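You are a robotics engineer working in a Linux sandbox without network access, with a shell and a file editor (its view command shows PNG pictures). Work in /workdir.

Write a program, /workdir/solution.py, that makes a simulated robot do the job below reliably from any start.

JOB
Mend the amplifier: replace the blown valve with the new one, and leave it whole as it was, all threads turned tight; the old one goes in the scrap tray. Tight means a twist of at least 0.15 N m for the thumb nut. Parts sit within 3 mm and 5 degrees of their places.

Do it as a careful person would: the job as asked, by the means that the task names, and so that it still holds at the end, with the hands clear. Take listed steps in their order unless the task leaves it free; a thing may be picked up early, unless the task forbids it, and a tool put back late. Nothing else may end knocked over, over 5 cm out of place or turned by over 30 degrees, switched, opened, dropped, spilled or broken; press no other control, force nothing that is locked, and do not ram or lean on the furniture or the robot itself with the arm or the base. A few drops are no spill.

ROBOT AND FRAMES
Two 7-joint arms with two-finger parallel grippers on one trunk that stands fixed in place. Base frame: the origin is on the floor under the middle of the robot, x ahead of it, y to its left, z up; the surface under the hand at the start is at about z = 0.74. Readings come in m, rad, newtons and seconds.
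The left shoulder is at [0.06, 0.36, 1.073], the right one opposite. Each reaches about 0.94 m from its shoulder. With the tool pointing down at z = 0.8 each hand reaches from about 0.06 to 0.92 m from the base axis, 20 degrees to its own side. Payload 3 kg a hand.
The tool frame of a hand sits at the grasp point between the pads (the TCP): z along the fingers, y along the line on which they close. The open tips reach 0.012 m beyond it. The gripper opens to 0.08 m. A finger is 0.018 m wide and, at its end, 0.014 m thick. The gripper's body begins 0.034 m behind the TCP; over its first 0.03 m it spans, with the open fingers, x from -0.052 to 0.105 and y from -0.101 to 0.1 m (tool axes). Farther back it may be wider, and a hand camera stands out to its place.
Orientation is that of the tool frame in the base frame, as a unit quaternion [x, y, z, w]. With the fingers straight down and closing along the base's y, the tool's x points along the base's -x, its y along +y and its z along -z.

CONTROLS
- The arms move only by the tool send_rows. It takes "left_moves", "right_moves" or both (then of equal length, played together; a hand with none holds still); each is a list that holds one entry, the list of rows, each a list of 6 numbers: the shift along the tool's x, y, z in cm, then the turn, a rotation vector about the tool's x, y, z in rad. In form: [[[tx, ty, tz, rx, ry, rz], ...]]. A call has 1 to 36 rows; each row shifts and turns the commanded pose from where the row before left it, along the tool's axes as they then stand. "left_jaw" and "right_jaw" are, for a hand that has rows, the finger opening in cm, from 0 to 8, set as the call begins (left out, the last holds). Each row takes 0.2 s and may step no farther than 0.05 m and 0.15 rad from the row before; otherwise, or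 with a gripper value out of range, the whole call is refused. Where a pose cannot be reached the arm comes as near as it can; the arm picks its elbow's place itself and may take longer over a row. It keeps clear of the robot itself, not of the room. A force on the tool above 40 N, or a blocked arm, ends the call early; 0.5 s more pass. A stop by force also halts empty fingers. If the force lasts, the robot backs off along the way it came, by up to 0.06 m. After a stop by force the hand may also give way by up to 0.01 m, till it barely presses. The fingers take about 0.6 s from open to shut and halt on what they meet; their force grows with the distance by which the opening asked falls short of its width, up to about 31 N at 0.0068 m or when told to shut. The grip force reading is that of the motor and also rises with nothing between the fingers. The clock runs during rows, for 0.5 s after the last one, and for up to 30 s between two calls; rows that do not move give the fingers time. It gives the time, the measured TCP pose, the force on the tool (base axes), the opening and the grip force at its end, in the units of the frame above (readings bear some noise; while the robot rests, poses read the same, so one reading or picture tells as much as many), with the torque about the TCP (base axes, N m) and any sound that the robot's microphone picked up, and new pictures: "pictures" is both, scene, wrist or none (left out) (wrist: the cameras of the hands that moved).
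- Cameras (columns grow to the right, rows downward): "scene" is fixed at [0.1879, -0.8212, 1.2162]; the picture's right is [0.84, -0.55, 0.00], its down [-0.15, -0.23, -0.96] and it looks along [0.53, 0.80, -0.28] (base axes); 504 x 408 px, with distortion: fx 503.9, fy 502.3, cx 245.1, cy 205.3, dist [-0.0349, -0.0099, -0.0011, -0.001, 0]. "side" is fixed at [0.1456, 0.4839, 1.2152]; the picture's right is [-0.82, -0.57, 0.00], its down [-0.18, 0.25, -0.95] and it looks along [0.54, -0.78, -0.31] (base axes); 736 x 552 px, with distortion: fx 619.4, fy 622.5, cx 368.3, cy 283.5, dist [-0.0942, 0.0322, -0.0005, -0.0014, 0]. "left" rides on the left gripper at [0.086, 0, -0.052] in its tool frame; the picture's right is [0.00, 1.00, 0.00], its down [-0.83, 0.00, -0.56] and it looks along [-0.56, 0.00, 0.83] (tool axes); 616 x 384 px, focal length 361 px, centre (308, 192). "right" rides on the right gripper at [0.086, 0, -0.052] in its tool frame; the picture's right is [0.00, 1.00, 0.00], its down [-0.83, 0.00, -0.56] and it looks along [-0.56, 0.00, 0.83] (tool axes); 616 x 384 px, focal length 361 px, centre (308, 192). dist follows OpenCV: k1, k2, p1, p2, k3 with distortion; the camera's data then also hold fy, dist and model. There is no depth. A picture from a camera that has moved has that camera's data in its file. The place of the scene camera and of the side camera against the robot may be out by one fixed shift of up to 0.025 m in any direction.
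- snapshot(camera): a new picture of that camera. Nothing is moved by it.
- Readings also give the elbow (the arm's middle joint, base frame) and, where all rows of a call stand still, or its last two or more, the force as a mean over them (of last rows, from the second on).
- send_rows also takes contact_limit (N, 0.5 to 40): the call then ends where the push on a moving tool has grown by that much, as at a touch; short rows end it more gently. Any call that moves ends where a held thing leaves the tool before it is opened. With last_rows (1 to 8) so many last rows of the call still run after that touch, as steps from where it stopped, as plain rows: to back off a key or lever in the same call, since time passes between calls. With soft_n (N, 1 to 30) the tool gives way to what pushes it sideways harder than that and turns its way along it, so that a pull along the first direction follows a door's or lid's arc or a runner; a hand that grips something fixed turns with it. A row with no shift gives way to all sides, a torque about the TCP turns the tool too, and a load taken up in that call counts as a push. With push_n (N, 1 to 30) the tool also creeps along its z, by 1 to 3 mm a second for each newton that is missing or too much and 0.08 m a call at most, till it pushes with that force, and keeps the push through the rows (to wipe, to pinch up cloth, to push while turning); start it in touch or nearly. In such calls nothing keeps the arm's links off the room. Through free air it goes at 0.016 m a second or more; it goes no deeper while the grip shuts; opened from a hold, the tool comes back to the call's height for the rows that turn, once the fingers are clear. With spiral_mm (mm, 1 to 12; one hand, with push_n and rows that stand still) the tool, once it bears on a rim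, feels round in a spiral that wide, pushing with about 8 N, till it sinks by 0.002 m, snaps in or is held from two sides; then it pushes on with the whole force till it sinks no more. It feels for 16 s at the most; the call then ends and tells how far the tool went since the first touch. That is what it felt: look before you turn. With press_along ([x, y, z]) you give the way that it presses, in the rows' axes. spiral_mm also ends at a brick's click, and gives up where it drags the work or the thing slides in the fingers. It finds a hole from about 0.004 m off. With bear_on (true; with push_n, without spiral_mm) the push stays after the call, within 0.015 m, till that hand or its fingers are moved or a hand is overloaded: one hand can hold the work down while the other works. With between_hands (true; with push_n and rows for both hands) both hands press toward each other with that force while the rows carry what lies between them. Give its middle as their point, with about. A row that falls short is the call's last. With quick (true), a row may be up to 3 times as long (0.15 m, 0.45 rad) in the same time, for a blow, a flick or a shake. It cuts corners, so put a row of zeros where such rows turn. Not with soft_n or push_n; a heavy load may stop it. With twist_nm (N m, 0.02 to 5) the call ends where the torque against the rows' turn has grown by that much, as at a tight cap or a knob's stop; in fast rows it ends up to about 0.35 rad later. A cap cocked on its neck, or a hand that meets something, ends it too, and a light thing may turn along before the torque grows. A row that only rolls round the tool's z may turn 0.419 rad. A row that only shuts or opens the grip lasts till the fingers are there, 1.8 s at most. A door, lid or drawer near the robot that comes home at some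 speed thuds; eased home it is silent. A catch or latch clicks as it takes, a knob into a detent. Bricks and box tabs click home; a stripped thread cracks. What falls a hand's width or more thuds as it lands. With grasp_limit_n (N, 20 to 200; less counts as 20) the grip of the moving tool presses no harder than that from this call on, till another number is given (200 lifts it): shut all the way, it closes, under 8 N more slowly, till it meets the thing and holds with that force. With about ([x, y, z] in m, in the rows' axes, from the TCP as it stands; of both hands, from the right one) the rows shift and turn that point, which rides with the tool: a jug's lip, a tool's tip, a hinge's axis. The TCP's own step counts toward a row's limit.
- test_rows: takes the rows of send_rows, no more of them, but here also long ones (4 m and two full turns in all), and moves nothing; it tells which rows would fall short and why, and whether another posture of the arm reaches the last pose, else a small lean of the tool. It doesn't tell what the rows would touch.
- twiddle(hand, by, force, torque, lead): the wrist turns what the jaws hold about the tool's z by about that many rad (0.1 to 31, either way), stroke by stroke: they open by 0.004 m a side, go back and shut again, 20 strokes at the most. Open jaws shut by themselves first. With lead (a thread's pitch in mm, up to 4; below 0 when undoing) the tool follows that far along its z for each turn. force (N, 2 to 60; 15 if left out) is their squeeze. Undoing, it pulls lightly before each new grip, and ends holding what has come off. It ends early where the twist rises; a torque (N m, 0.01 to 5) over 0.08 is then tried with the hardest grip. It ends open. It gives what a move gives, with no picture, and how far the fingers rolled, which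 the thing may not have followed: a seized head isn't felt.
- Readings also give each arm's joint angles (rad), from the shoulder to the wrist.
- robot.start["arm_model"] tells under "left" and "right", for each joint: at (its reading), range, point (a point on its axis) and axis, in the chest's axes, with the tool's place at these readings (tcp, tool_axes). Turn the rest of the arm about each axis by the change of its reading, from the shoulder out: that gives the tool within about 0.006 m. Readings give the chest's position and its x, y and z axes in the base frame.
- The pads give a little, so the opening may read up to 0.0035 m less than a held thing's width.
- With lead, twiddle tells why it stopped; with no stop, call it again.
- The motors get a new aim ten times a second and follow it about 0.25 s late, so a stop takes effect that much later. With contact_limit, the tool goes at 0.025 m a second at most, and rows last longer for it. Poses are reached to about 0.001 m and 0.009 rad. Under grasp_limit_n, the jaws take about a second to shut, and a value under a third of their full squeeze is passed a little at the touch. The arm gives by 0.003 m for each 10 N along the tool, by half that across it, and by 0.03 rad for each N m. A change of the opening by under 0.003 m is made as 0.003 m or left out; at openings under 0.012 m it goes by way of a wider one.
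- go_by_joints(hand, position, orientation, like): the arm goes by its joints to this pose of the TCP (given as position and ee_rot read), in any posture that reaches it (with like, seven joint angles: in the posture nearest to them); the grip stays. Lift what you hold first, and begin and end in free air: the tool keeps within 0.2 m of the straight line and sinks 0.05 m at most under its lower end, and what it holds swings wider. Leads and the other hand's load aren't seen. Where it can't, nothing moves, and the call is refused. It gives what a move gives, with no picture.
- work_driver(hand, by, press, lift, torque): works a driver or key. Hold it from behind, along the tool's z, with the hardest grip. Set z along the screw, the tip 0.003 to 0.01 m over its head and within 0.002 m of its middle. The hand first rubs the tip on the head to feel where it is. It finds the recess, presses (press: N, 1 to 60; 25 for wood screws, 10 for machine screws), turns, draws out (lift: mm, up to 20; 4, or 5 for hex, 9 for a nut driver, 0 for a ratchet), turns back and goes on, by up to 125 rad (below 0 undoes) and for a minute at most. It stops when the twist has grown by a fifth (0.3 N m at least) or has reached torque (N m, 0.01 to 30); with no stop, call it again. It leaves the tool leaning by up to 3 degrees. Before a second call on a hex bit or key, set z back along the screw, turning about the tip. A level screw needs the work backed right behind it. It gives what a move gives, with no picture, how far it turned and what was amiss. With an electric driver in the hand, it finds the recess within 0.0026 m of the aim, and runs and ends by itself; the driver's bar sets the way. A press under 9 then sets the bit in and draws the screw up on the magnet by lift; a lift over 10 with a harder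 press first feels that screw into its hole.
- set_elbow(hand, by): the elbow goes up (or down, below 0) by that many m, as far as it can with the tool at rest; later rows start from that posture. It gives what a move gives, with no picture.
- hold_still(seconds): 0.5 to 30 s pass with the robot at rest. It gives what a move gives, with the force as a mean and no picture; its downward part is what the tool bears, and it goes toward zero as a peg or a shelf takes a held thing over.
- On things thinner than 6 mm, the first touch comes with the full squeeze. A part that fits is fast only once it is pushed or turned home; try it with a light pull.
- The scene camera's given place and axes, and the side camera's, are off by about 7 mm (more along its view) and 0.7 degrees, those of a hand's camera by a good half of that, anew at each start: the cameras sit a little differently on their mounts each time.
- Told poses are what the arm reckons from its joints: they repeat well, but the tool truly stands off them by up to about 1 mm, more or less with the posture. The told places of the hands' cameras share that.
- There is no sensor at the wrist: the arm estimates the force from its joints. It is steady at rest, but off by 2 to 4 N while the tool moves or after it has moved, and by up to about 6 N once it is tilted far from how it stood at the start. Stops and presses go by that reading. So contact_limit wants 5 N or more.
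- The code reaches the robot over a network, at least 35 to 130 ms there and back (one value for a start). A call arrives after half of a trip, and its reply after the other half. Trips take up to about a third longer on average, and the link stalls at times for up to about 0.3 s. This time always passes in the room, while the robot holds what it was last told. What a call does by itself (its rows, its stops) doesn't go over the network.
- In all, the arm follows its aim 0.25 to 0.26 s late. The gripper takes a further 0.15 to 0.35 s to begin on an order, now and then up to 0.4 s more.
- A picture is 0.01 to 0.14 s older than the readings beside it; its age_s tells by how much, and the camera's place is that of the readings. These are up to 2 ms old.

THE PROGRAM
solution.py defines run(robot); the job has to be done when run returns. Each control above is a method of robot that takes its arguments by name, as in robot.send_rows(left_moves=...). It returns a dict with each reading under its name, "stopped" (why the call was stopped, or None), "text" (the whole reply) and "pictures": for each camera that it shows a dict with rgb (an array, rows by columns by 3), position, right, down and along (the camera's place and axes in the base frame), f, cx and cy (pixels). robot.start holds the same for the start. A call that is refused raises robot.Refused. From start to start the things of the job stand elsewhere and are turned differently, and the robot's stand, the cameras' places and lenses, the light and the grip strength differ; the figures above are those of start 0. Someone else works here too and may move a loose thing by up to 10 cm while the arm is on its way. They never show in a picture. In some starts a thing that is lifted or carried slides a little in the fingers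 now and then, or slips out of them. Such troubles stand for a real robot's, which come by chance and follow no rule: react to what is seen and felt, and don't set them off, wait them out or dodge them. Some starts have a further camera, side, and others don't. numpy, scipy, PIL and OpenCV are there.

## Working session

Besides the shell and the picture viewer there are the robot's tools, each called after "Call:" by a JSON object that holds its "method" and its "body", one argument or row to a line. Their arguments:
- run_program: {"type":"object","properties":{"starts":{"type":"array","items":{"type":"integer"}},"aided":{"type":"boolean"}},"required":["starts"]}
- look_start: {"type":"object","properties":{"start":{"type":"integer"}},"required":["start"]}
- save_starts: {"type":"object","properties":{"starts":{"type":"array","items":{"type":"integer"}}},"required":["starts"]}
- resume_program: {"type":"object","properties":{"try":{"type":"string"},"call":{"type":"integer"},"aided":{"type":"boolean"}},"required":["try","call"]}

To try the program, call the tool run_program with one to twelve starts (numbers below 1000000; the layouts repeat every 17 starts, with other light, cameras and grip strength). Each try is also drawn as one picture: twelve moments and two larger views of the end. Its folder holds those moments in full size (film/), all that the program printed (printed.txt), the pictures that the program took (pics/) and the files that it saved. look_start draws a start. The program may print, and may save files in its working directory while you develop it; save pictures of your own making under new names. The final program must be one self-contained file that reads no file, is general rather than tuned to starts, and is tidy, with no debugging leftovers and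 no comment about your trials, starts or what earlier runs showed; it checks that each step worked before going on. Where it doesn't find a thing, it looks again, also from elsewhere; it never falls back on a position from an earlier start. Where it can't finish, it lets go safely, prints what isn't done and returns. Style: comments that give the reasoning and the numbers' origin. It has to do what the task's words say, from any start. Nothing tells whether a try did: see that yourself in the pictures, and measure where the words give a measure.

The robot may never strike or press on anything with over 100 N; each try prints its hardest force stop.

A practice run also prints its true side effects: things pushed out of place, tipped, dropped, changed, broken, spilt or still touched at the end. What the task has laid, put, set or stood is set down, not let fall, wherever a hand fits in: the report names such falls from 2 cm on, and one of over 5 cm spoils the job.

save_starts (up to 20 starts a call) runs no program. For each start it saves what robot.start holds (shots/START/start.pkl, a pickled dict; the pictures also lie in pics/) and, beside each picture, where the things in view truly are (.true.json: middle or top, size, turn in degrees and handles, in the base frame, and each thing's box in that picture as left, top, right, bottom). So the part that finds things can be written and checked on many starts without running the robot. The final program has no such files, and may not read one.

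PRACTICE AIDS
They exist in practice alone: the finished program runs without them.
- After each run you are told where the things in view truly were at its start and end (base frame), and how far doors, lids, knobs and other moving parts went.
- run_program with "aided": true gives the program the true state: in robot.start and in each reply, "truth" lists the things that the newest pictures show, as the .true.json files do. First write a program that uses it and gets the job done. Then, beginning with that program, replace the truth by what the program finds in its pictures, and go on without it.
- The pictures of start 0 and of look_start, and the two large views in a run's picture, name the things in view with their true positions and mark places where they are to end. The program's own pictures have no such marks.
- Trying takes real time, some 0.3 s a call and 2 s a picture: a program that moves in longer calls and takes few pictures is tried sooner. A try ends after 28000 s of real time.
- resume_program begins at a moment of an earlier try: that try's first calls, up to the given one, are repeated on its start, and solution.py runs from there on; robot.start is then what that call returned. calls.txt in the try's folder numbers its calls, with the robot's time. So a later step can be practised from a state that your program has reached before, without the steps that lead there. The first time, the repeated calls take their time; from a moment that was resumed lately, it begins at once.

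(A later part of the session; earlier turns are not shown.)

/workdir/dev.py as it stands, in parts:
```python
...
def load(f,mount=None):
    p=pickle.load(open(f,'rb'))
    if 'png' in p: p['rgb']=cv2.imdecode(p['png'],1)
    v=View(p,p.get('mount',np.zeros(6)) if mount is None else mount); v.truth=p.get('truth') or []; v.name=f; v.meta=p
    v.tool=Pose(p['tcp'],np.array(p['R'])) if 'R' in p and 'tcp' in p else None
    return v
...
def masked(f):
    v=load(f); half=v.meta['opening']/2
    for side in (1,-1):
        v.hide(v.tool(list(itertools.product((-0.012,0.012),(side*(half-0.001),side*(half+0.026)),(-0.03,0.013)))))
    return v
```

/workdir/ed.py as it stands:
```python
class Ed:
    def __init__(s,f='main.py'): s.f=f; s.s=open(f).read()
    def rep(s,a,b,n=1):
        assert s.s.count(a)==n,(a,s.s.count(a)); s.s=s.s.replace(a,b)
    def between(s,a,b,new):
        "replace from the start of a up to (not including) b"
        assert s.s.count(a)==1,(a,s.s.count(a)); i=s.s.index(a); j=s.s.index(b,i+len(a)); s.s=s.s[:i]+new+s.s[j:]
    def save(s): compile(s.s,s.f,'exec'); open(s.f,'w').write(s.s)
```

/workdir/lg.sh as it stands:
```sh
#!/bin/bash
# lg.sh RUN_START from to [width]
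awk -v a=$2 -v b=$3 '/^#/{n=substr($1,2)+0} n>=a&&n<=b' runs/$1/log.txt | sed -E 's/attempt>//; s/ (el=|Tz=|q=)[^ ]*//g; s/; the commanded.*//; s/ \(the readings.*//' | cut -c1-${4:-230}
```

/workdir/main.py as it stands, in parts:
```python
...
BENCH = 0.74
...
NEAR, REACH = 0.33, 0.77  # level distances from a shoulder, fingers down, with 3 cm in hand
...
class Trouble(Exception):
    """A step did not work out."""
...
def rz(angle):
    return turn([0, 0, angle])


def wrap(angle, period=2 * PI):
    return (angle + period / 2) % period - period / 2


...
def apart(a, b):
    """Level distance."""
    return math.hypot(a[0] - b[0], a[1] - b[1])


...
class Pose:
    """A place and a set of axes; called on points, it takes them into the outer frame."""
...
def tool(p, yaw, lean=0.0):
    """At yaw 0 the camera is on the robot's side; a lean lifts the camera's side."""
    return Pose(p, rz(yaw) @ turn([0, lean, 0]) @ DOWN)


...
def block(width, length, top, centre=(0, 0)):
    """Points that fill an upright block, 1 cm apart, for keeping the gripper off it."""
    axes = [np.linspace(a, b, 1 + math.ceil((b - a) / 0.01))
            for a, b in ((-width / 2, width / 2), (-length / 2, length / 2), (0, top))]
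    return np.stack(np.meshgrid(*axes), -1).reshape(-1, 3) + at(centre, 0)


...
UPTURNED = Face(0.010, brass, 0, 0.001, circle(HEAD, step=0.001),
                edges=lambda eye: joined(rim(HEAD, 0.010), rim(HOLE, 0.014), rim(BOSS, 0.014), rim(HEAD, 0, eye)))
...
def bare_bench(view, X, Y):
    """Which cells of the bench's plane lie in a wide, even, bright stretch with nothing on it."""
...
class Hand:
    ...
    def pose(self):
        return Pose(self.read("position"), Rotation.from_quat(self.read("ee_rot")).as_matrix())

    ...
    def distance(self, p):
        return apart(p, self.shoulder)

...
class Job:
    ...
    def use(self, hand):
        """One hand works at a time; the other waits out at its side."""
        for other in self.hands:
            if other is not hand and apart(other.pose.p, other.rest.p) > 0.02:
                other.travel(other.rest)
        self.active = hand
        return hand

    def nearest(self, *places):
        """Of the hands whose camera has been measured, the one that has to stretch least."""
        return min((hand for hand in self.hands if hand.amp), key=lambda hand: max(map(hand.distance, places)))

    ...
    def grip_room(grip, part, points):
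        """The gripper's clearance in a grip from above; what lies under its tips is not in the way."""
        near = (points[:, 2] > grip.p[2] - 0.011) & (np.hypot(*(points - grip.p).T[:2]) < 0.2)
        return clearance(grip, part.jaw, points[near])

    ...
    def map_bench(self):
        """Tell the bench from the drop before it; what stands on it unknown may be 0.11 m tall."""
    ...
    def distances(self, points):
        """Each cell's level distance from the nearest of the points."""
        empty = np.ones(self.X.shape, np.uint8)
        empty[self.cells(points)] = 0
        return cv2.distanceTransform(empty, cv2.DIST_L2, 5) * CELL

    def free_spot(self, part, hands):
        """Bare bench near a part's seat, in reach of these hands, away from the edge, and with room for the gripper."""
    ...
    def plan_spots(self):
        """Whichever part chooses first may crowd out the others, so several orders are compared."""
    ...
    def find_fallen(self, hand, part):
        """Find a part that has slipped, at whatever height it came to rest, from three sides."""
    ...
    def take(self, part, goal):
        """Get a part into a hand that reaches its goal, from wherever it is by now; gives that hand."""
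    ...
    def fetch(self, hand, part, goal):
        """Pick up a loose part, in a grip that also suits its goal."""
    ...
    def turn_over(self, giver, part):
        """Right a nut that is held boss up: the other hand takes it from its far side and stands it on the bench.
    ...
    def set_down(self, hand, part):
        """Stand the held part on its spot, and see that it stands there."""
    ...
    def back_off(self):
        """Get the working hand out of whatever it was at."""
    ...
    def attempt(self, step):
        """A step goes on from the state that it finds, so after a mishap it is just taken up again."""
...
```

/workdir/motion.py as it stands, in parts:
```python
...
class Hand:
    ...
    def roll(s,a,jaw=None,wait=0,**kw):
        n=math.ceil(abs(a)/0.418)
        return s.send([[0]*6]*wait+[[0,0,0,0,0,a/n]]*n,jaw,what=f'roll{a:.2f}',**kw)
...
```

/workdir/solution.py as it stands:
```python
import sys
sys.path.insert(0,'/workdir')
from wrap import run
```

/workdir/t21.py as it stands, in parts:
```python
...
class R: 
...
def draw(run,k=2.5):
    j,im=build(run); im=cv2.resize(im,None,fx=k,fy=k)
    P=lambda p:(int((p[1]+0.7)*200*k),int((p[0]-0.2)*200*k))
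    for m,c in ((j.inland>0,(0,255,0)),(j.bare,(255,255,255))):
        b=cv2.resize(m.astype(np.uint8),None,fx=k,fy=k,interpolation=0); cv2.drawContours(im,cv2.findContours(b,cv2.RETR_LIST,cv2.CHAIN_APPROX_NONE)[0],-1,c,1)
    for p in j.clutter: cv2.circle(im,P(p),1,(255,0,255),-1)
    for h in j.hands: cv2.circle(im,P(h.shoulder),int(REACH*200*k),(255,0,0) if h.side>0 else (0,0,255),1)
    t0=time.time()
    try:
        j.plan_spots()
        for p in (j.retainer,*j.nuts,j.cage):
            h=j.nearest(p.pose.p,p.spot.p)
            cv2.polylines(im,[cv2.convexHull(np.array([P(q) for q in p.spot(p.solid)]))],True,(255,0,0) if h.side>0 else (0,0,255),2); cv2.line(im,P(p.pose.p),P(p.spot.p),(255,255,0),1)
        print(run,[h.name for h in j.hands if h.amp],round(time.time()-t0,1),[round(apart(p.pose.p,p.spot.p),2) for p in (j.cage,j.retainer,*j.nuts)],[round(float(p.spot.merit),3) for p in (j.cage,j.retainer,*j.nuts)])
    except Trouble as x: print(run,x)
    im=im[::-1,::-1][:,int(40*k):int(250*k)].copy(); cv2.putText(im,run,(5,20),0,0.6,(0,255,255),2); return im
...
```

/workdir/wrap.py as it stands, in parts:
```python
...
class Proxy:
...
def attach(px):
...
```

View /workdir/v/o.png

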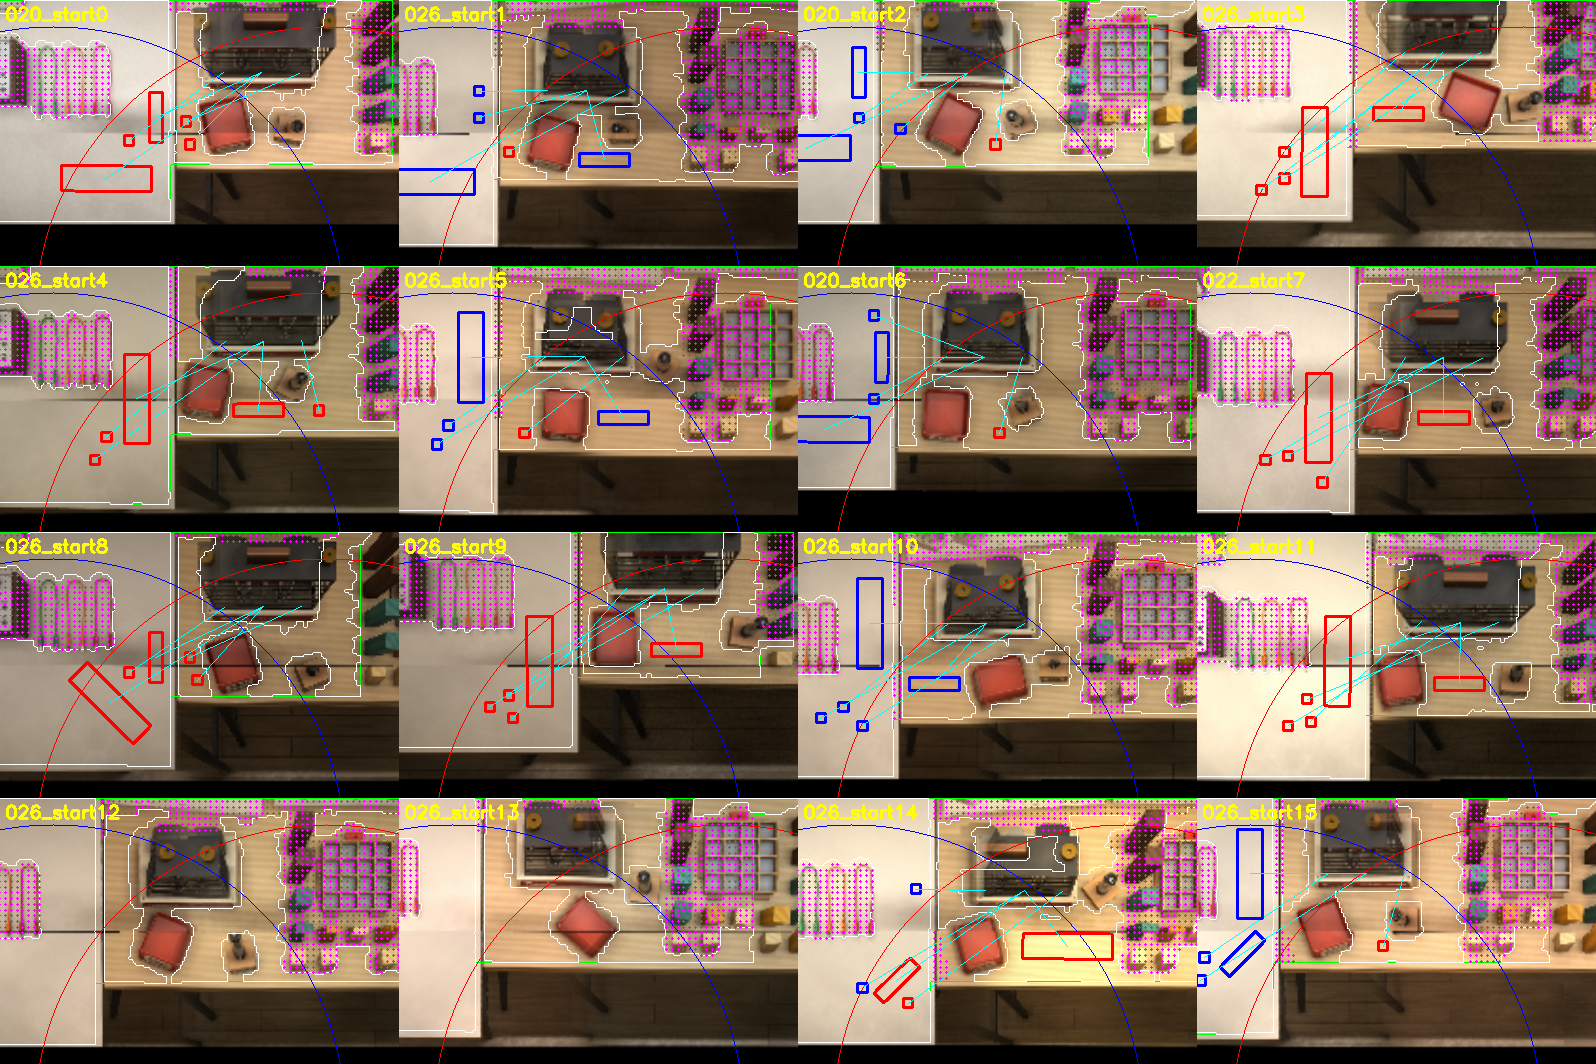

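```bash
cd /workdir; cat > e3.py <<'EOF'
from ed import Ed
e=Ed()
e.rep('''    def free_spot(self, part, hands):
        """Bare bench near a part's seat, in reach of these hands, away from the edge, and with room for the gripper."""
''','''    def free_spot(self, part, holder=None):
        """Bare bench near a part's seat, in reach, away from the edge, and with room for the gripper."""
''')
e.rep('''        stretch = np.max([ranges[hand] for hand in hands], 0)
''','''        fitters = [hand for hand in self.hands if hand is self.nearest(home) or hand.amp and hand.distance(home) < REACH]
        stretch = np.maximum(np.min([ranges[hand] for hand in fitters], 0), ranges.get(holder, 0))
''')
e.rep("self.free_spot(part, {hand, self.nearest(self.amp(part.seat.p))})","self.free_spot(part, hand)")
e.rep("self.free_spot(part, self.hands)","self.free_spot(part, taker)")
e.between('''        parts, plans = [self.retainer, *self.nuts], []''','''                plans.append(''','''        plans = []
        for order in itertools.permutations(([self.cage], [self.retainer], self.nuts)):
            for part in self.parts:
                part.spot = None
            with contextlib.suppress(Trouble):
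                for part in itertools.chain(*order):
                    part.spot = self.free_spot(part)
''')
e.save()
EOF
python3 e3.py; cat > t30.py <<'EOF'
from t21 import *
import random
runs='020_start0 026_start1 020_start2 026_start3 026_start4 026_start5 020_start6 022_start7 026_start8 026_start9 026_start10 026_start11 026_start12 026_start13 026_start14 026_start15'.split()
for r in runs:
    b=pickle.load(open(f'v/b{r}.pkl','rb')); a=b['a']
    print(r,a.p[:2].round(3).tolist(),(b['t'].p-a.p)[:2].round(3).tolist(),(b['s'].p-a.p)[:2].round(3).tolist())
EOF
python3 t30.py; sed -i 's/print(run,\[h.name/print(run,j.nplans if hasattr(j,"nplans") else "",[h.name/' t21.py; time python3 t21.py 026_start12 026_start13 026_start3 026_start14
```

```text
020_start0 [0.708, -0.188] [-0.145, 0.088] [-0.154, -0.076]
026_start1 [0.661, 0.008] [-0.138, 0.093] [-0.11, -0.102]
020_start2 [0.708, 0.055] [-0.153, 0.032] [-0.127, -0.142]
026_start3 [0.762, -0.146] [-0.139, -0.069] [-0.146, -0.208]
026_start4 [0.703, -0.194] [-0.139, 0.148] [-0.116, -0.079]
026_start5 [0.661, 0.011] [-0.17, 0.053] [-0.035, -0.205]
020_start6 [0.66, 0.009] [-0.165, 0.092] [-0.143, -0.098]
022_start7 [0.658, -0.149] [-0.145, 0.153] [-0.148, -0.139]
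026_start8 [0.703, -0.193] [-0.162, 0.076] [-0.185, -0.127]
026_start9 [0.752, -0.2] [-0.138, 0.121] [-0.124, -0.205]
026_start10 [0.66, 0.004] [-0.154, -0.04] [-0.122, -0.18]
026_start11 [0.663, -0.193] [-0.169, 0.159] [-0.161, -0.142]
026_start12 [0.655, -0.001] [-0.139, 0.066] [-0.182, -0.137]
026_start13 [0.704, 0.054] [-0.154, -0.048] [-0.046, -0.203]
026_start14 [0.656, -0.095] [-0.147, 0.115] [-0.003, -0.203]
026_start15 [0.702, 0.054] [-0.157, 0.108] [-0.129, -0.106]
026_start12  ['left', 'right'] 21.9 [0.41, 0.37, 0.38, 0.19, 0.29] [-0.019, -0.02, 0.017, 0.036, 0.026]
026_start13  ['left', 'right'] 12.2 [0.48, 0.21, 0.38, 0.19, 0.33] [-0.025, -0.001, 0.017, 0.036, 0.02]
026_start3  ['right'] 14.8 [0.43, 0.59, 0.23, 0.17, 0.23] [-0.023, -0.064, 0.021, 0.029, -0.002]
026_start14  ['left', 'right'] 14.6 [0.38, 0.16, 0.18, 0.18, 0.29] [-0.016, 0.009, 0.021, 0.037, 0.026]
real	1m4.394s
user	1m4.414s
sys	0m0.083s
```

```bash
cd /workdir; cat > t31.py <<'EOF'
from t21 import *
import random
seed=int(sys.argv[1]); random.seed(seed); U=random.uniform
for cx,cy in [(x,y) for x in (.656,.706,.756) for y in (-.245,-.195,-.145,-.095,-.045,.005,.055)][seed%2::2]:
    while True:
        t=np.array([U(-.17,-.138),U(-.07,.16)]); s=np.array([U(-.19,0),U(-.21,-.075)])
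        if apart(t,s)>0.135 and (s[0]<-0.11 or s[1]<-0.2): break
    j=Job(R()); X,Y=j.X-cx,j.Y-cy
    j.amp=Pose((cx,cy,BENCH)); j.tray.pose=Pose(at(t+[cx,cy],BENCH),rz(U(-.6,.6))); j.spare.pose=Pose(at(s+[cx,cy],SPARE_FOOT))
    for p in j.parts:
        if p.seated: p.pose=j.amp@p.seat
    wood=(X>-.26)&(Y<.215)&((Y>-.265)|(X<-.235))&~((X>-.055)&(abs(Y)<.15)); white=(Y>.245)&(X>-.42)&~((Y>.385)&(X>-.14))
    j.bare=(wood|white)&(j.distances(j.tray.pose(j.tray.solid))>0.015)&(j.distances(j.spare.pose(block(.07,.07,0)))>0.015)
    near=min(j.hands,key=lambda h:h.distance(j.amp.p))
    for h in j.hands:
        if h is near or min(h.distance(p.pose.p) for p in j.cage_nuts)<REACH: h.amp=j.amp
    j.map_bench(); n=[0]; old=main.Trouble.__init__
    def ti(s,*a): n[0]+=1
    main.Trouble.__init__=ti; t0=time.time()
    try: j.plan_spots(); ok='ok'
    except Trouble: ok='FAIL'
    main.Trouble.__init__=old
    print(cx,cy,t.round(2),s.round(2),[h.name[0] for h in j.hands if h.amp],ok,'failed orders',n[0],round(time.time()-t0),flush=True)
EOF
(python3 t31.py 0 > v/s0.txt &  python3 t31.py 1 > v/s1.txt; wait); cat v/s0.txt v/s1.txt | sort
```

```text
0.656 -0.045 [-0.14  0.05] [-0.14 -0.11] ['l', 'r'] ok failed orders 0 27
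0.656 -0.095 [-0.15  0.15] [-0.12 -0.18] ['l', 'r'] ok failed orders 0 22
0.656 -0.145 [-0.16  0.11] [-0.13 -0.15] ['l', 'r'] ok failed orders 0 20
0.656 -0.195 [-0.16  0.15] [-0.02 -0.21] ['l', 'r'] ok failed orders 0 25
0.656 -0.245 [-0.14  0.1 ] [-0.11 -0.18] ['r'] ok failed orders 0 33
0.656 0.005 [-0.15  0.07] [-0.18 -0.18] ['l', 'r'] ok failed orders 0 36
0.656 0.055 [-0.15  0.04] [-0.17 -0.15] ['l', 'r'] ok failed orders 0 33
0.706 -0.045 [-0.15  0.06] [-0.11 -0.2 ] ['l', 'r'] ok failed orders 0 25
0.706 -0.095 [-0.16  0.12] [-0.06 -0.21] ['l', 'r'] ok failed orders 1 20
0.706 -0.145 [-0.16  0.06] [-0.01 -0.21] ['l', 'r'] ok failed orders 1 23
0.706 -0.195 [-0.16  0.12] [-0.09 -0.21] ['r'] ok failed orders 0 22
0.706 -0.245 [-0.15  0.05] [-0.12 -0.14] ['r'] ok failed orders 0 18
0.706 0.005 [-0.16  0.06] [-0.14 -0.08] ['l', 'r'] ok failed orders 0 18
0.706 0.055 [-0.15  0.04] [-0.18 -0.18] ['l', 'r'] ok failed orders 0 26
0.756 -0.045 [-0.16  0.11] [-0.13 -0.1 ] ['l', 'r'] FAIL failed orders 7 20
0.756 -0.095 [-0.17  0.1 ] [-0.16 -0.11] ['r'] FAIL failed orders 7 16
0.756 -0.145 [-0.15  0.12] [-0.14 -0.11] ['r'] ok failed orders 5 20
0.756 -0.195 [-0.16  0.07] [-0.03 -0.21] ['r'] ok failed orders 2 14
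0.756 -0.245 [-0.16  0.06] [-0.13 -0.18] ['r'] ok failed orders 1 14
0.756 0.005 [-0.15  0.  ] [-0.07 -0.2 ] ['l', 'r'] ok failed orders 0 16
0.756 0.055 [-0.17  0.09] [-0.18 -0.13] ['l', 'r'] ok failed orders 1 24
```

```bash
cd /workdir; cat > e4.py <<'EOF'
from ed import Ed
e=Ed()
e.rep("(stretch < REACH)\n","(stretch < REACH + 0.025 * (part is not self.cage))\n")
e.between('''        for merit, x, y, yaw in sorted(choices, reverse=True):''','''    def plan_spots''','''        best = None
        for merit, x, y, yaw in sorted(choices, reverse=True):
            if best and merit < best.merit:
                break
            spot = Pose((x, y, BENCH), rz(yaw))
            free = np.array([self.grip_room(spot @ tool((0, 0, part.grip), a), part, points) > 0.01 for a in part.yaws])
            # A nut is best gripped twice, crosswise.
            spot.merit = merit - 0.05 * (part in self.nuts and not any(free & np.roll(free, 3)))
            if any(free) and (not best or spot.merit > best.merit):
                best = spot
        if not best:
            raise Trouble(f"there is no room for the {part.name}")
        return best

''')
e.save()
EOF
python3 e4.py; sed -i 's/for x in (.656,.706,.756) for y in (-.245,-.195,-.145,-.095,-.045,.005,.055)\]/for x in (.756,)*3 for y in (-.195,-.145,-.095,-.045,.005)]/' t31.py;  (python3 t31.py 0 > v/s0.txt &  python3 t31.py 1 > v/s1.txt; wait); cat v/s0.txt v/s1.txt | sort; cat exp3.py
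```

```text
0.756 -0.045 [-0.15  0.04] [-0.18 -0.18] ['l', 'r'] FAIL failed orders 7 17
0.756 -0.045 [-0.15  0.15] [-0.12 -0.18] ['l', 'r'] ok failed orders 1 17
0.756 -0.045 [-0.16  0.12] [-0.09 -0.21] ['l', 'r'] ok failed orders 1 20
0.756 -0.095 [-0.15  0.05] [-0.12 -0.14] ['r'] ok failed orders 3 18
0.756 -0.095 [-0.16  0.06] [-0.14 -0.08] ['r'] ok failed orders 4 19
0.756 -0.095 [-0.16  0.11] [-0.13 -0.15] ['r'] ok failed orders 3 18
0.756 -0.145 [-0.15  0.04] [-0.17 -0.15] ['r'] ok failed orders 4 25
0.756 -0.145 [-0.15  0.06] [-0.11 -0.2 ] ['r'] ok failed orders 2 23
0.756 -0.145 [-0.16  0.15] [-0.02 -0.21] ['r'] ok failed orders 0 18
0.756 -0.195 [-0.14  0.1 ] [-0.11 -0.18] ['r'] ok failed orders 1 25
0.756 -0.195 [-0.15  0.07] [-0.18 -0.18] ['r'] ok failed orders 4 27
0.756 -0.195 [-0.16  0.12] [-0.06 -0.21] ['r'] ok failed orders 1 18
0.756 0.005 [-0.14  0.05] [-0.14 -0.11] ['l', 'r'] ok failed orders 1 17
0.756 0.005 [-0.16  0.06] [-0.01 -0.21] ['l', 'r'] ok failed orders 0 20
0.756 0.005 [-0.16  0.06] [-0.13 -0.18] ['l', 'r'] ok failed orders 0 10
import numpy as np, math, main, cv2
from main import *
def run(robot):
    rd=dict(robot.start); h=Hand(robot,rd,'right'); log=open('log.txt','w',buffering=1)
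    def show(tag,r=None):
        print(tag,rd.get('t'),h.pose.p.round(3),round(h.pose.yaw,2),np.round(h.read('joint angles'),2),h.read('elbow'),r and r.get('stopped'),file=log)
    show('start')
    def canon(pose):
        az=math.atan2(pose.p[1]-h.shoulder[1],pose.p[0]-h.shoulder[0])
        return [-h.side*az,0.2,0,1.8,0,1.5,WRIST_MIDDLE+h.side*wrap(pose.yaw-h.easy_yaw(pose.p))]
    def by(pose):
        try:
            r=h.call('go_by_joints',hand='right',position=pose.p.tolist(),orientation=Rotation.from_matrix(pose.R).as_quat().tolist(),like=canon(pose)); h.aim=h.pose; show('by',r); print(r['text'][-300:],file=log)
        except robot.Refused as e: print('refused',e,file=log)
    h.move(h.aim.level(1.1)); show('up')
    show('elbow',h.call('set_elbow',hand='right',by=0.2)); h.aim=h.pose
    by(h.pose)
    for p,yaw in [((0.705,0.01,1.035),0.8),((0.5,0.1,1.035),-0.3),((0.5,0.0,1.035),0.3),((0.705,0.01,1.035),0.8),((0.47,0.29,1.035),2),((0.45,-0.3,1.035),0),((0.75,-0.25,1.035),1),((0.3,-0.62,1.15),0),((0.75,-0.05,1.035),1.3),((0.45,-0.1,1.035),-1),((0.75,-0.05,1.035),1.3)]:
        try: h.move(tool(p,yaw))
        except Trouble as e: print(e,file=log)
        show('mv')
        h.send([[0]*6]*5); show('  still')
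    by(h.pose)
```

```bash
cd /workdir; grep -n -E "CAL|SPOT" runs/026_start10/log.txt | head -20 | cut -c1-150; sed -n '800,812p' runs/026_start10/calls.txt | cut -c1-150; ./lg.sh 026_start10 800 806 200; cat > exp4.py <<'EOF'
import numpy as np, math, main, pickle, glob, traceback, wrap, dev
from main import *
RUN='/workdir/runs/026_start10'
def run(robot):
    px=wrap.Proxy(robot); wrap.attach(px); j=Job(px)
    for f in sorted(glob.glob(RUN+'/p0*.pkl')):
        p=pickle.load(open(f,'rb'))
        if 'survey' in f: j.bare|=bare_bench(dev.masked(f),j.X,j.Y)
        for h in j.hands:
            if p.get('hand')==h.name and p.get('amp'): h.mount,h.amp=p['mount'],Pose(*p['amp'])
    j.amp=j.hands[0].amp; b=pickle.load(open('/workdir/v/b026_start10.pkl','rb')); j.tray.pose=b['t']; j.spare.pose=b['s']
    j.spare.seat=j.old.seat; j.spare.seated=True
    for p in j.parts:
        if p.seated: p.pose=j.amp@p.seat
    j.map_bench()
    a,b=j.cage_nuts
    a.pose,a.seated,a.lost=Pose((0.46,0.17,0.96)),False,True; a.spot=Pose((0.32,0.31,BENCH))
    b.pose,b.seated=Pose((0.42,0.34,BENCH)),False; b.spot=b.pose
    j.active=j.hands[1]
    try:
        j.back_off(); j.attempt(lambda:j.take(a,j.amp@a.seat))
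        # and with the hands' roles swapped
        j.set_down(j.active,a)
        h=j.use(j.hands[0]); j.fetch(h,b,j.amp@b.seat); j.turn_over(h,b)
        h=j.use(j.hands[0]); j.fetch(h,b,j.amp@b.seat); print('face',b.face is UPTURNED); j.turn_over(h,b)
    except Exception: traceback.print_exc(file=px.log); print(traceback.format_exc()[-400:])
    px.snapshot(camera='scene')
EOF
echo "import sys; sys.path.insert(0,'/workdir'); from exp4 import run" > solution.py
```

```text
72:    CAL left [4.0, 4.1, -2.6, -12.1, -1.5, 0.5] [0.6559, 0.0056, 0.74] -0.01 [[0.656, 0.005, 0.864]]
130:    CAL right [3.4, -1.8, 1.6, 0.7, 0.1, -2.9] [0.6568, 0.0061, 0.74] 0.04 [[0.656, 0.005, 0.864]]
131:    SPOT cage [0.66, 0.31, 0.74] 1.57
132:    SPOT retainer [0.5, 0.14, 0.74] -0.0
133:    SPOT right cage nut [0.32, 0.31, 0.74] -0.0
134:    SPOT left cage nut [0.42, 0.34, 0.74] -0.0
135:    SPOT retainer's nut [0.44, 0.4, 0.74] -0.0
136:    SPOT retainer [0.5, 0.14, 0.74] -0.0
137:    SPOT cage [0.66, 0.31, 0.74] 1.57
138:    SPOT right cage nut [0.32, 0.31, 0.74] -0.0
139:    SPOT left cage nut [0.42, 0.34, 0.74] -0.0
140:    SPOT retainer's nut [0.44, 0.4, 0.74] -0.0
141:    SPOT retainer [0.5, 0.14, 0.74] -0.0
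142:    SPOT right cage nut [0.32, 0.31, 0.74] -0.0
143:    SPOT left cage nut [0.42, 0.34, 0.74] -0.0
144:    SPOT retainer's nut [0.44, 0.4, 0.74] -0.0
145:    SPOT cage [0.68, 0.31, 0.74] 1.57
800 1260.4 s test_rows
801 1262.4 s send_rows
802 1262.5 s test_rows
803 1263.7 s send_rows
804 1263.8 s test_rows
805 1263.9 s test_rows
806 1265.8 s send_rows
807 1267.0 s send_rows
808 1268.8 s send_rows
809 1270.3 s go_by_joints
810 1271.6 s send_rows
811 1271.7 s snapshot
812 1273.8 s go_by_joints
#801 t=1262 r do_up>start_thread>bring_over_seat>carry>travel>rise>move  p=[0.3202, 0.3106, 0.9734] yaw=-3.138 q7=-1.84 F=[-1.4, 1.1, 0.0] o=0.0235 g=45.3 
    SLID right cage nut #801 d>bring_over_seat>carry>travel>rise>move z=0.973 d=[-0.3, -0.2, 2.2] tilt -0->0 o=0.0235
#803 t=1264 r do_up>start_thread>bring_over_seat>carry>travel>move  p=[0.4403, 0.2796, 0.9751] yaw=-3.138 q7=-2.02 F=[-1.5, 1.2, -0.3] o=0.0235 g=45.0 
#806 t=1266 r do_up>start_thread>bring_over_seat>carry>travel>move  p=[0.5075, 0.1639, 0.9734] yaw=2.128 q7=-1.24 F=[-0.7, 1.1, 1.2] o=0.0 g=31.5 heard: thud | stopped in row 6 (right hand): the held 
    TROUBLE the right cage nut slipped out of the fingers
```

Call:
{"method": "resume_program", "body": {
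  "try": "026_start10",
  "call": 806,
  "aided": true
}}

```text
start 10: the program crashed; ended at 1266 s after 0 calls; force stops 0; side effects: none; picture: runs/027_start10/film.png
truly, at the start (base frame, m): valve retainer middle [0.656, 0.005, 0.884], turned -90.0 degrees; valve cage middle [0.656, 0.005, 0.864], turned -90.0 degrees; valve middle [0.656, 0.05, 0.837], turned -90.0 degrees; valve middle [0.534, -0.173, 0.794], turned -89.0 degrees; thumb nut middle [0.656, 0.005, 0.895], turned -90.0 degrees; thumb nut middle [0.656, 0.106, 0.922], turned -90.0 degrees; thumb nut middle [0.656, -0.096, 0.922], turned -90.0 degrees; blown valve middle [0.656, -0.04, 0.837], turned -90.0 degrees; scrap top [0.502, -0.033, 0.744], turned -168.0 degrees; diffuser block middle [0.541, -0.283, 0.781], turned -96.0 degrees; diffuser block middle [0.617, -0.283, 0.781], turned -91.0 degrees; diffuser block middle [0.538, -0.36, 0.769], turned -87.0 degrees; diffuser block middle [0.693, -0.28, 0.793], turned -95.0 degrees; diffuser block middle [0.465, -0.285, 0.757], turned -90.0 degrees; diffuser block middle [0.465, -0.36, 0.757], turned -84.0 degrees; valve holder middle [0.534, -0.173, 0.751], turned -89.0 degrees
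truly, at the end (base frame, m): 
Traceback (most recent call last):
  File "/workdir/exp4.py", line 5, in run
    px=wrap.Proxy(robot); wrap.attach(px); j=Job(px)
       ^^^^^^^^^^
AttributeError: 'function' object has no attribute 'Proxy'
```

```bash
cd /workdir; sed -i 's/, wrap, dev/, dev\nimport wrap as W/; s/wrap.Proxy(robot); wrap.attach/W.Proxy(robot); W.attach/' exp4.py; head -7 exp4.py
```

```text
import numpy as np, math, main, pickle, glob, traceback, dev
import wrap as W
from main import *
RUN='/workdir/runs/026_start10'
def run(robot):
    px=W.Proxy(robot); W.attach(px); j=Job(px)
    for f in sorted(glob.glob(RUN+'/p0*.pkl')):
```

Call:
{"method": "resume_program", "body": {
  "try": "026_start10",
  "call": 806,
  "aided": true
}}

```text
start 10: the program ran to its end; ended at 1501 s after 121 calls; force stops 0; side effects: none; picture: runs/028_start10/film.png
truly, at the start (base frame, m): valve retainer middle [0.656, 0.005, 0.884], turned -90.0 degrees; valve cage middle [0.656, 0.005, 0.864], turned -90.0 degrees; valve middle [0.656, 0.05, 0.837], turned -90.0 degrees; valve middle [0.534, -0.173, 0.794], turned -89.0 degrees; thumb nut middle [0.656, 0.005, 0.895], turned -90.0 degrees; thumb nut middle [0.656, 0.106, 0.922], turned -90.0 degrees; thumb nut middle [0.656, -0.096, 0.922], turned -90.0 degrees; blown valve middle [0.656, -0.04, 0.837], turned -90.0 degrees; scrap top [0.502, -0.033, 0.744], turned -168.0 degrees; diffuser block middle [0.541, -0.283, 0.781], turned -96.0 degrees; diffuser block middle [0.617, -0.283, 0.781], turned -91.0 degrees; diffuser block middle [0.538, -0.36, 0.769], turned -87.0 degrees; diffuser block middle [0.693, -0.28, 0.793], turned -95.0 degrees; diffuser block middle [0.465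, -0.285, 0.757], turned -90.0 degrees; diffuser block middle [0.465, -0.36, 0.757], turned -84.0 degrees; valve holder middle [0.534, -0.173, 0.751], turned -89.0 degrees
truly, at the end (base frame, m): valve retainer middle [0.656, 0.006, 0.884], turned -90.0 degrees; valve cage middle [0.656, 0.005, 0.864], turned -90.0 degrees; valve middle [0.656, 0.05, 0.837], turned -90.0 degrees; valve middle [0.656, -0.04, 0.837], turned -89.0 degrees; thumb nut middle [0.656, 0.005, 0.895], turned 62.0 degrees; thumb nut middle [0.42, 0.34, 0.747], turned 44.0 degrees; thumb nut middle [0.656, -0.096, 0.928], turned -37.0 degrees; blown valve middle [0.506, -0.032, 0.76], turned 104.0 degrees; scrap top [0.505, -0.032, 0.744], turned -168.0 degrees; scrap tray middle [0.505, -0.032, 0.757], turned -168.0 degrees; valve holder middle [0.534, -0.173, 0.751], turned -89.0 degrees
 part, goal)
    ~~~~~~~~~~^^^^^^^^^^^^^^^^^^
  File "/workdir/main.py", line 1066, in fetch
    self.find_fallen(hand, part)
    ~~~~~~~~~~~~~~~~^^^^^^^^^^^^
  File "/workdir/wrap.py", line 65, in new
    r=old(*a,**k)
  File "/workdir/main.py", line 1043, in find_fallen
    raise Trouble(f"the {part.name} fell and is not to be found")
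main.Trouble: the right cage nut fell and is not to be found
```

```bash
cd /workdir; ./lg.sh 028_start10 0 60 200 | grep -v -E "travel>|REACH" | head -30; ./lg.sh 026_start10 806 822 170| grep -v -E "travel>|REACH"
```

```text
#1 t=1268 r back_off>grip jaw=4.0 p=[0.6557, -0.0951, 0.9745] yaw=1.197 q7=-0.83 F=[-0.3, 0.6, 0.3] o=0.0405 g=0.1 
#2 t=1270 r back_off  p=[0.6554, -0.0955, 1.0244] yaw=1.197 q7=-0.82 F=[-0.2, 0.7, -0.5] o=0.0405 g=0.1 
#5 t=1273 PIC p000_right_views-watch.pkl
#8 t=1276 PIC p001_right_views-watch.pkl
#11 t=1281 PIC p002_right_views-watch.pkl
#14 t=1286 PIC p003_right_views-watch.pkl
#17 t=1288 PIC p004_right_views-watch.pkl
#20 t=1293 PIC p005_right_views-watch.pkl
    TROUBLE the right cage nut fell and is not to be found
#21 t=1306 r back_off>grip jaw=8.0 p=[0.3578, 0.0635, 1.0865] yaw=0.815 q7=0.14 F=[-1.8, 1.1, 0.2] o=0.0801 g=0.1 
#22 t=1308 r back_off  p=[0.3575, 0.0628, 1.1373] yaw=0.815 q7=0.14 F=[-1.9, 0.6, -0.8] o=0.0801 g=0.0 
#25 t=1311 PIC p006_right_views-watch.pkl
#28 t=1314 PIC p007_right_views-watch.pkl
#31 t=1318 PIC p008_right_views-watch.pkl
#34 t=1323 PIC p009_right_views-watch.pkl
#37 t=1326 PIC p010_right_views-watch.pkl
#40 t=1331 PIC p011_right_views-watch.pkl
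    TROUBLE the right cage nut fell and is not to be found
#41 t=1344 r back_off>grip jaw=8.0 p=[0.3588, 0.0636, 1.0872] yaw=0.810 q7=0.14 F=[0.7, 0.7, 0.6] o=0.0801 g=0.1 
#42 t=1346 r back_off  p=[0.3582, 0.0632, 1.1366] yaw=0.810 q7=0.14 F=[-0.9, 0.4, -0.8] o=0.0801 g=0.0 
#45 t=1349 PIC p012_right_views-watch.pkl
#48 t=1352 PIC p013_right_views-watch.pkl
#51 t=1357 PIC p014_right_views-watch.pkl
#54 t=1362 PIC p015_right_views-watch.pkl
#57 t=1365 PIC p016_right_views-watch.pkl
#60 t=1369 PIC p017_right_views-watch.pkl
    TROUBLE the right cage nut fell and is not to be found
    TROUBLE the right cage nut slipped out of the fingers
#807 t=1267 r back_off>grip jaw=4.0 p=[0.5073, 0.1639, 0.9736] yaw=2.129 q7=-1.24 F=[-0.8, 0.9, 1.2] o=0.0399 g=0.1 
#808 t=1269 r back_off  p=[0.5067, 0.1634, 1.023] yaw=2.129 q7=-1.24 F=[-1.4, 1.2, -0.9] o=0.0399 g=0.0 
#811 t=1272 PIC p084_right_views-watch.pkl
#814 t=1275 PIC p085_right_views-watch.pkl
#817 t=1279 PIC p086_right_views-watch.pkl
    FALLEN right cage nut at [0.4523, 0.1983, 0.7426] yaw -58.3 tilt 0.0
#821 t=1284 PIC p087_right_views-watch.pkl
    SIGHT right cage nut at [0.4518, 0.1992, 0.7426] yaw -0.0 tilt 0.0
```

View /workdir/runs/028_start10/film.png

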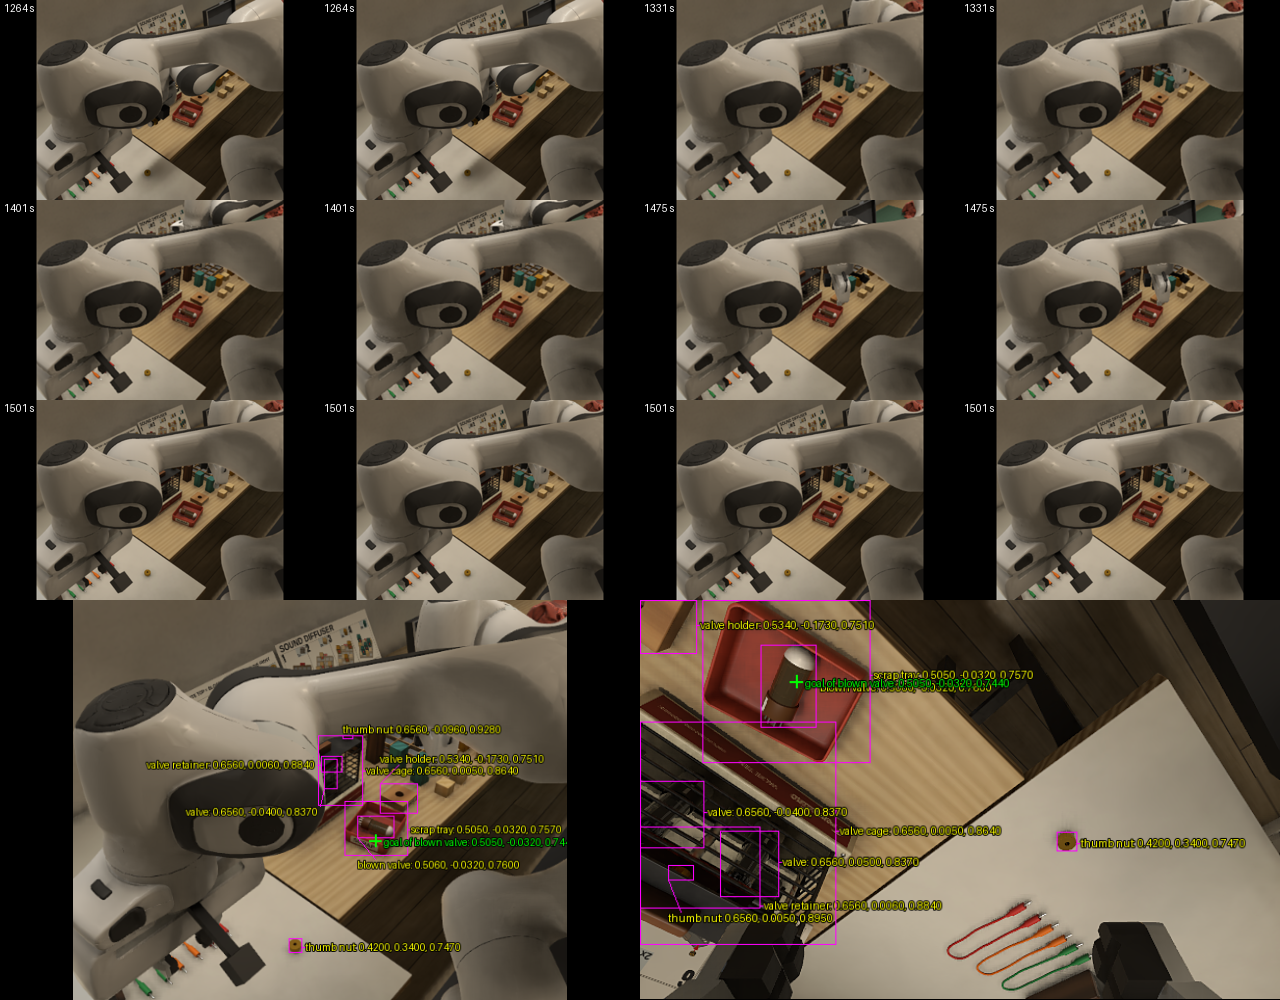

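```bash
cd /workdir; python3 - <<'EOF'
from ed import Ed
e=Ed('exp4.py')
e.rep("Pose((0.46,0.17,0.96))","Pose((0.6557,-0.0951,0.96))")
e.between("        j.back_off(); j.attempt","    except Exception","""        j.back_off(); j.find_fallen(j.active,a)
        for h in j.hands:
            j.use(h); j.fetch(h,b,j.amp@b.seat); print('upturned',b.face is UPTURNED); j.turn_over(h,b); px.snapshot(camera='scene')
        j.use(j.hands[0]); j.fetch(j.hands[0],b,j.amp@b.seat); print('upturned',b.face is UPTURNED)
""")
e.save()
EOF
```

```text
(no output)
```

Call:
{"method": "resume_program", "body": {
  "try": "026_start10",
  "call": 806,
  "aided": true
}}

```text
start 10: the program ran to its end; ended at 1562 s after 208 calls; force stops 0; side effects: wj amp nut is still touched; picture: runs/029_start10/film.png
truly, at the start (base frame, m): valve retainer middle [0.656, 0.005, 0.884], turned -90.0 degrees; valve cage middle [0.656, 0.005, 0.864], turned -90.0 degrees; valve middle [0.656, 0.05, 0.837], turned -90.0 degrees; valve middle [0.534, -0.173, 0.794], turned -89.0 degrees; thumb nut middle [0.656, 0.005, 0.895], turned -90.0 degrees; thumb nut middle [0.656, 0.106, 0.922], turned -90.0 degrees; thumb nut middle [0.656, -0.096, 0.922], turned -90.0 degrees; blown valve middle [0.656, -0.04, 0.837], turned -90.0 degrees; scrap top [0.502, -0.033, 0.744], turned -168.0 degrees; diffuser block middle [0.541, -0.283, 0.781], turned -96.0 degrees; diffuser block middle [0.617, -0.283, 0.781], turned -91.0 degrees; diffuser block middle [0.538, -0.36, 0.769], turned -87.0 degrees; diffuser block middle [0.693, -0.28, 0.793], turned -95.0 degrees; diffuser block middle [0.465, -0.285, 0.757], turned -90.0 degrees; diffuser block middle [0.465, -0.36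, 0.757], turned -84.0 degrees; valve holder middle [0.534, -0.173, 0.751], turned -89.0 degrees
truly, at the end (base frame, m): valve retainer middle [0.656, 0.006, 0.884], turned -90.0 degrees; valve cage middle [0.656, 0.005, 0.864], turned -90.0 degrees; valve middle [0.656, 0.05, 0.837], turned -90.0 degrees; valve middle [0.656, -0.04, 0.837], turned -89.0 degrees; thumb nut middle [0.656, 0.005, 0.895], turned 62.0 degrees; thumb nut middle [0.498, 0.111, 0.772], turned -15.0 degrees; thumb nut middle [0.656, -0.096, 0.928], turned -37.0 degrees; blown valve middle [0.506, -0.032, 0.76], turned 104.0 degrees; scrap top [0.505, -0.032, 0.744], turned -168.0 degrees; scrap tray middle [0.505, -0.032, 0.757], turned -168.0 degrees; valve amplifier middle [0.693, 0.005, 0.832], turned -90.0 degrees; valve holder middle [0.534, -0.173, 0.751], turned -89.0 degrees; red plug middle [0.554, 0.406, 0.746], turned 90.0 degrees; red plug middle [0.554, 0.444, 0.746], turned 90.0 degrees; red patch lead middle [0.653, 0.425, 0.743]; orange plug middle [0.554, 0.478, 0.746], turned 90.0 degrees
upturned False
upturned True
upturned False
```

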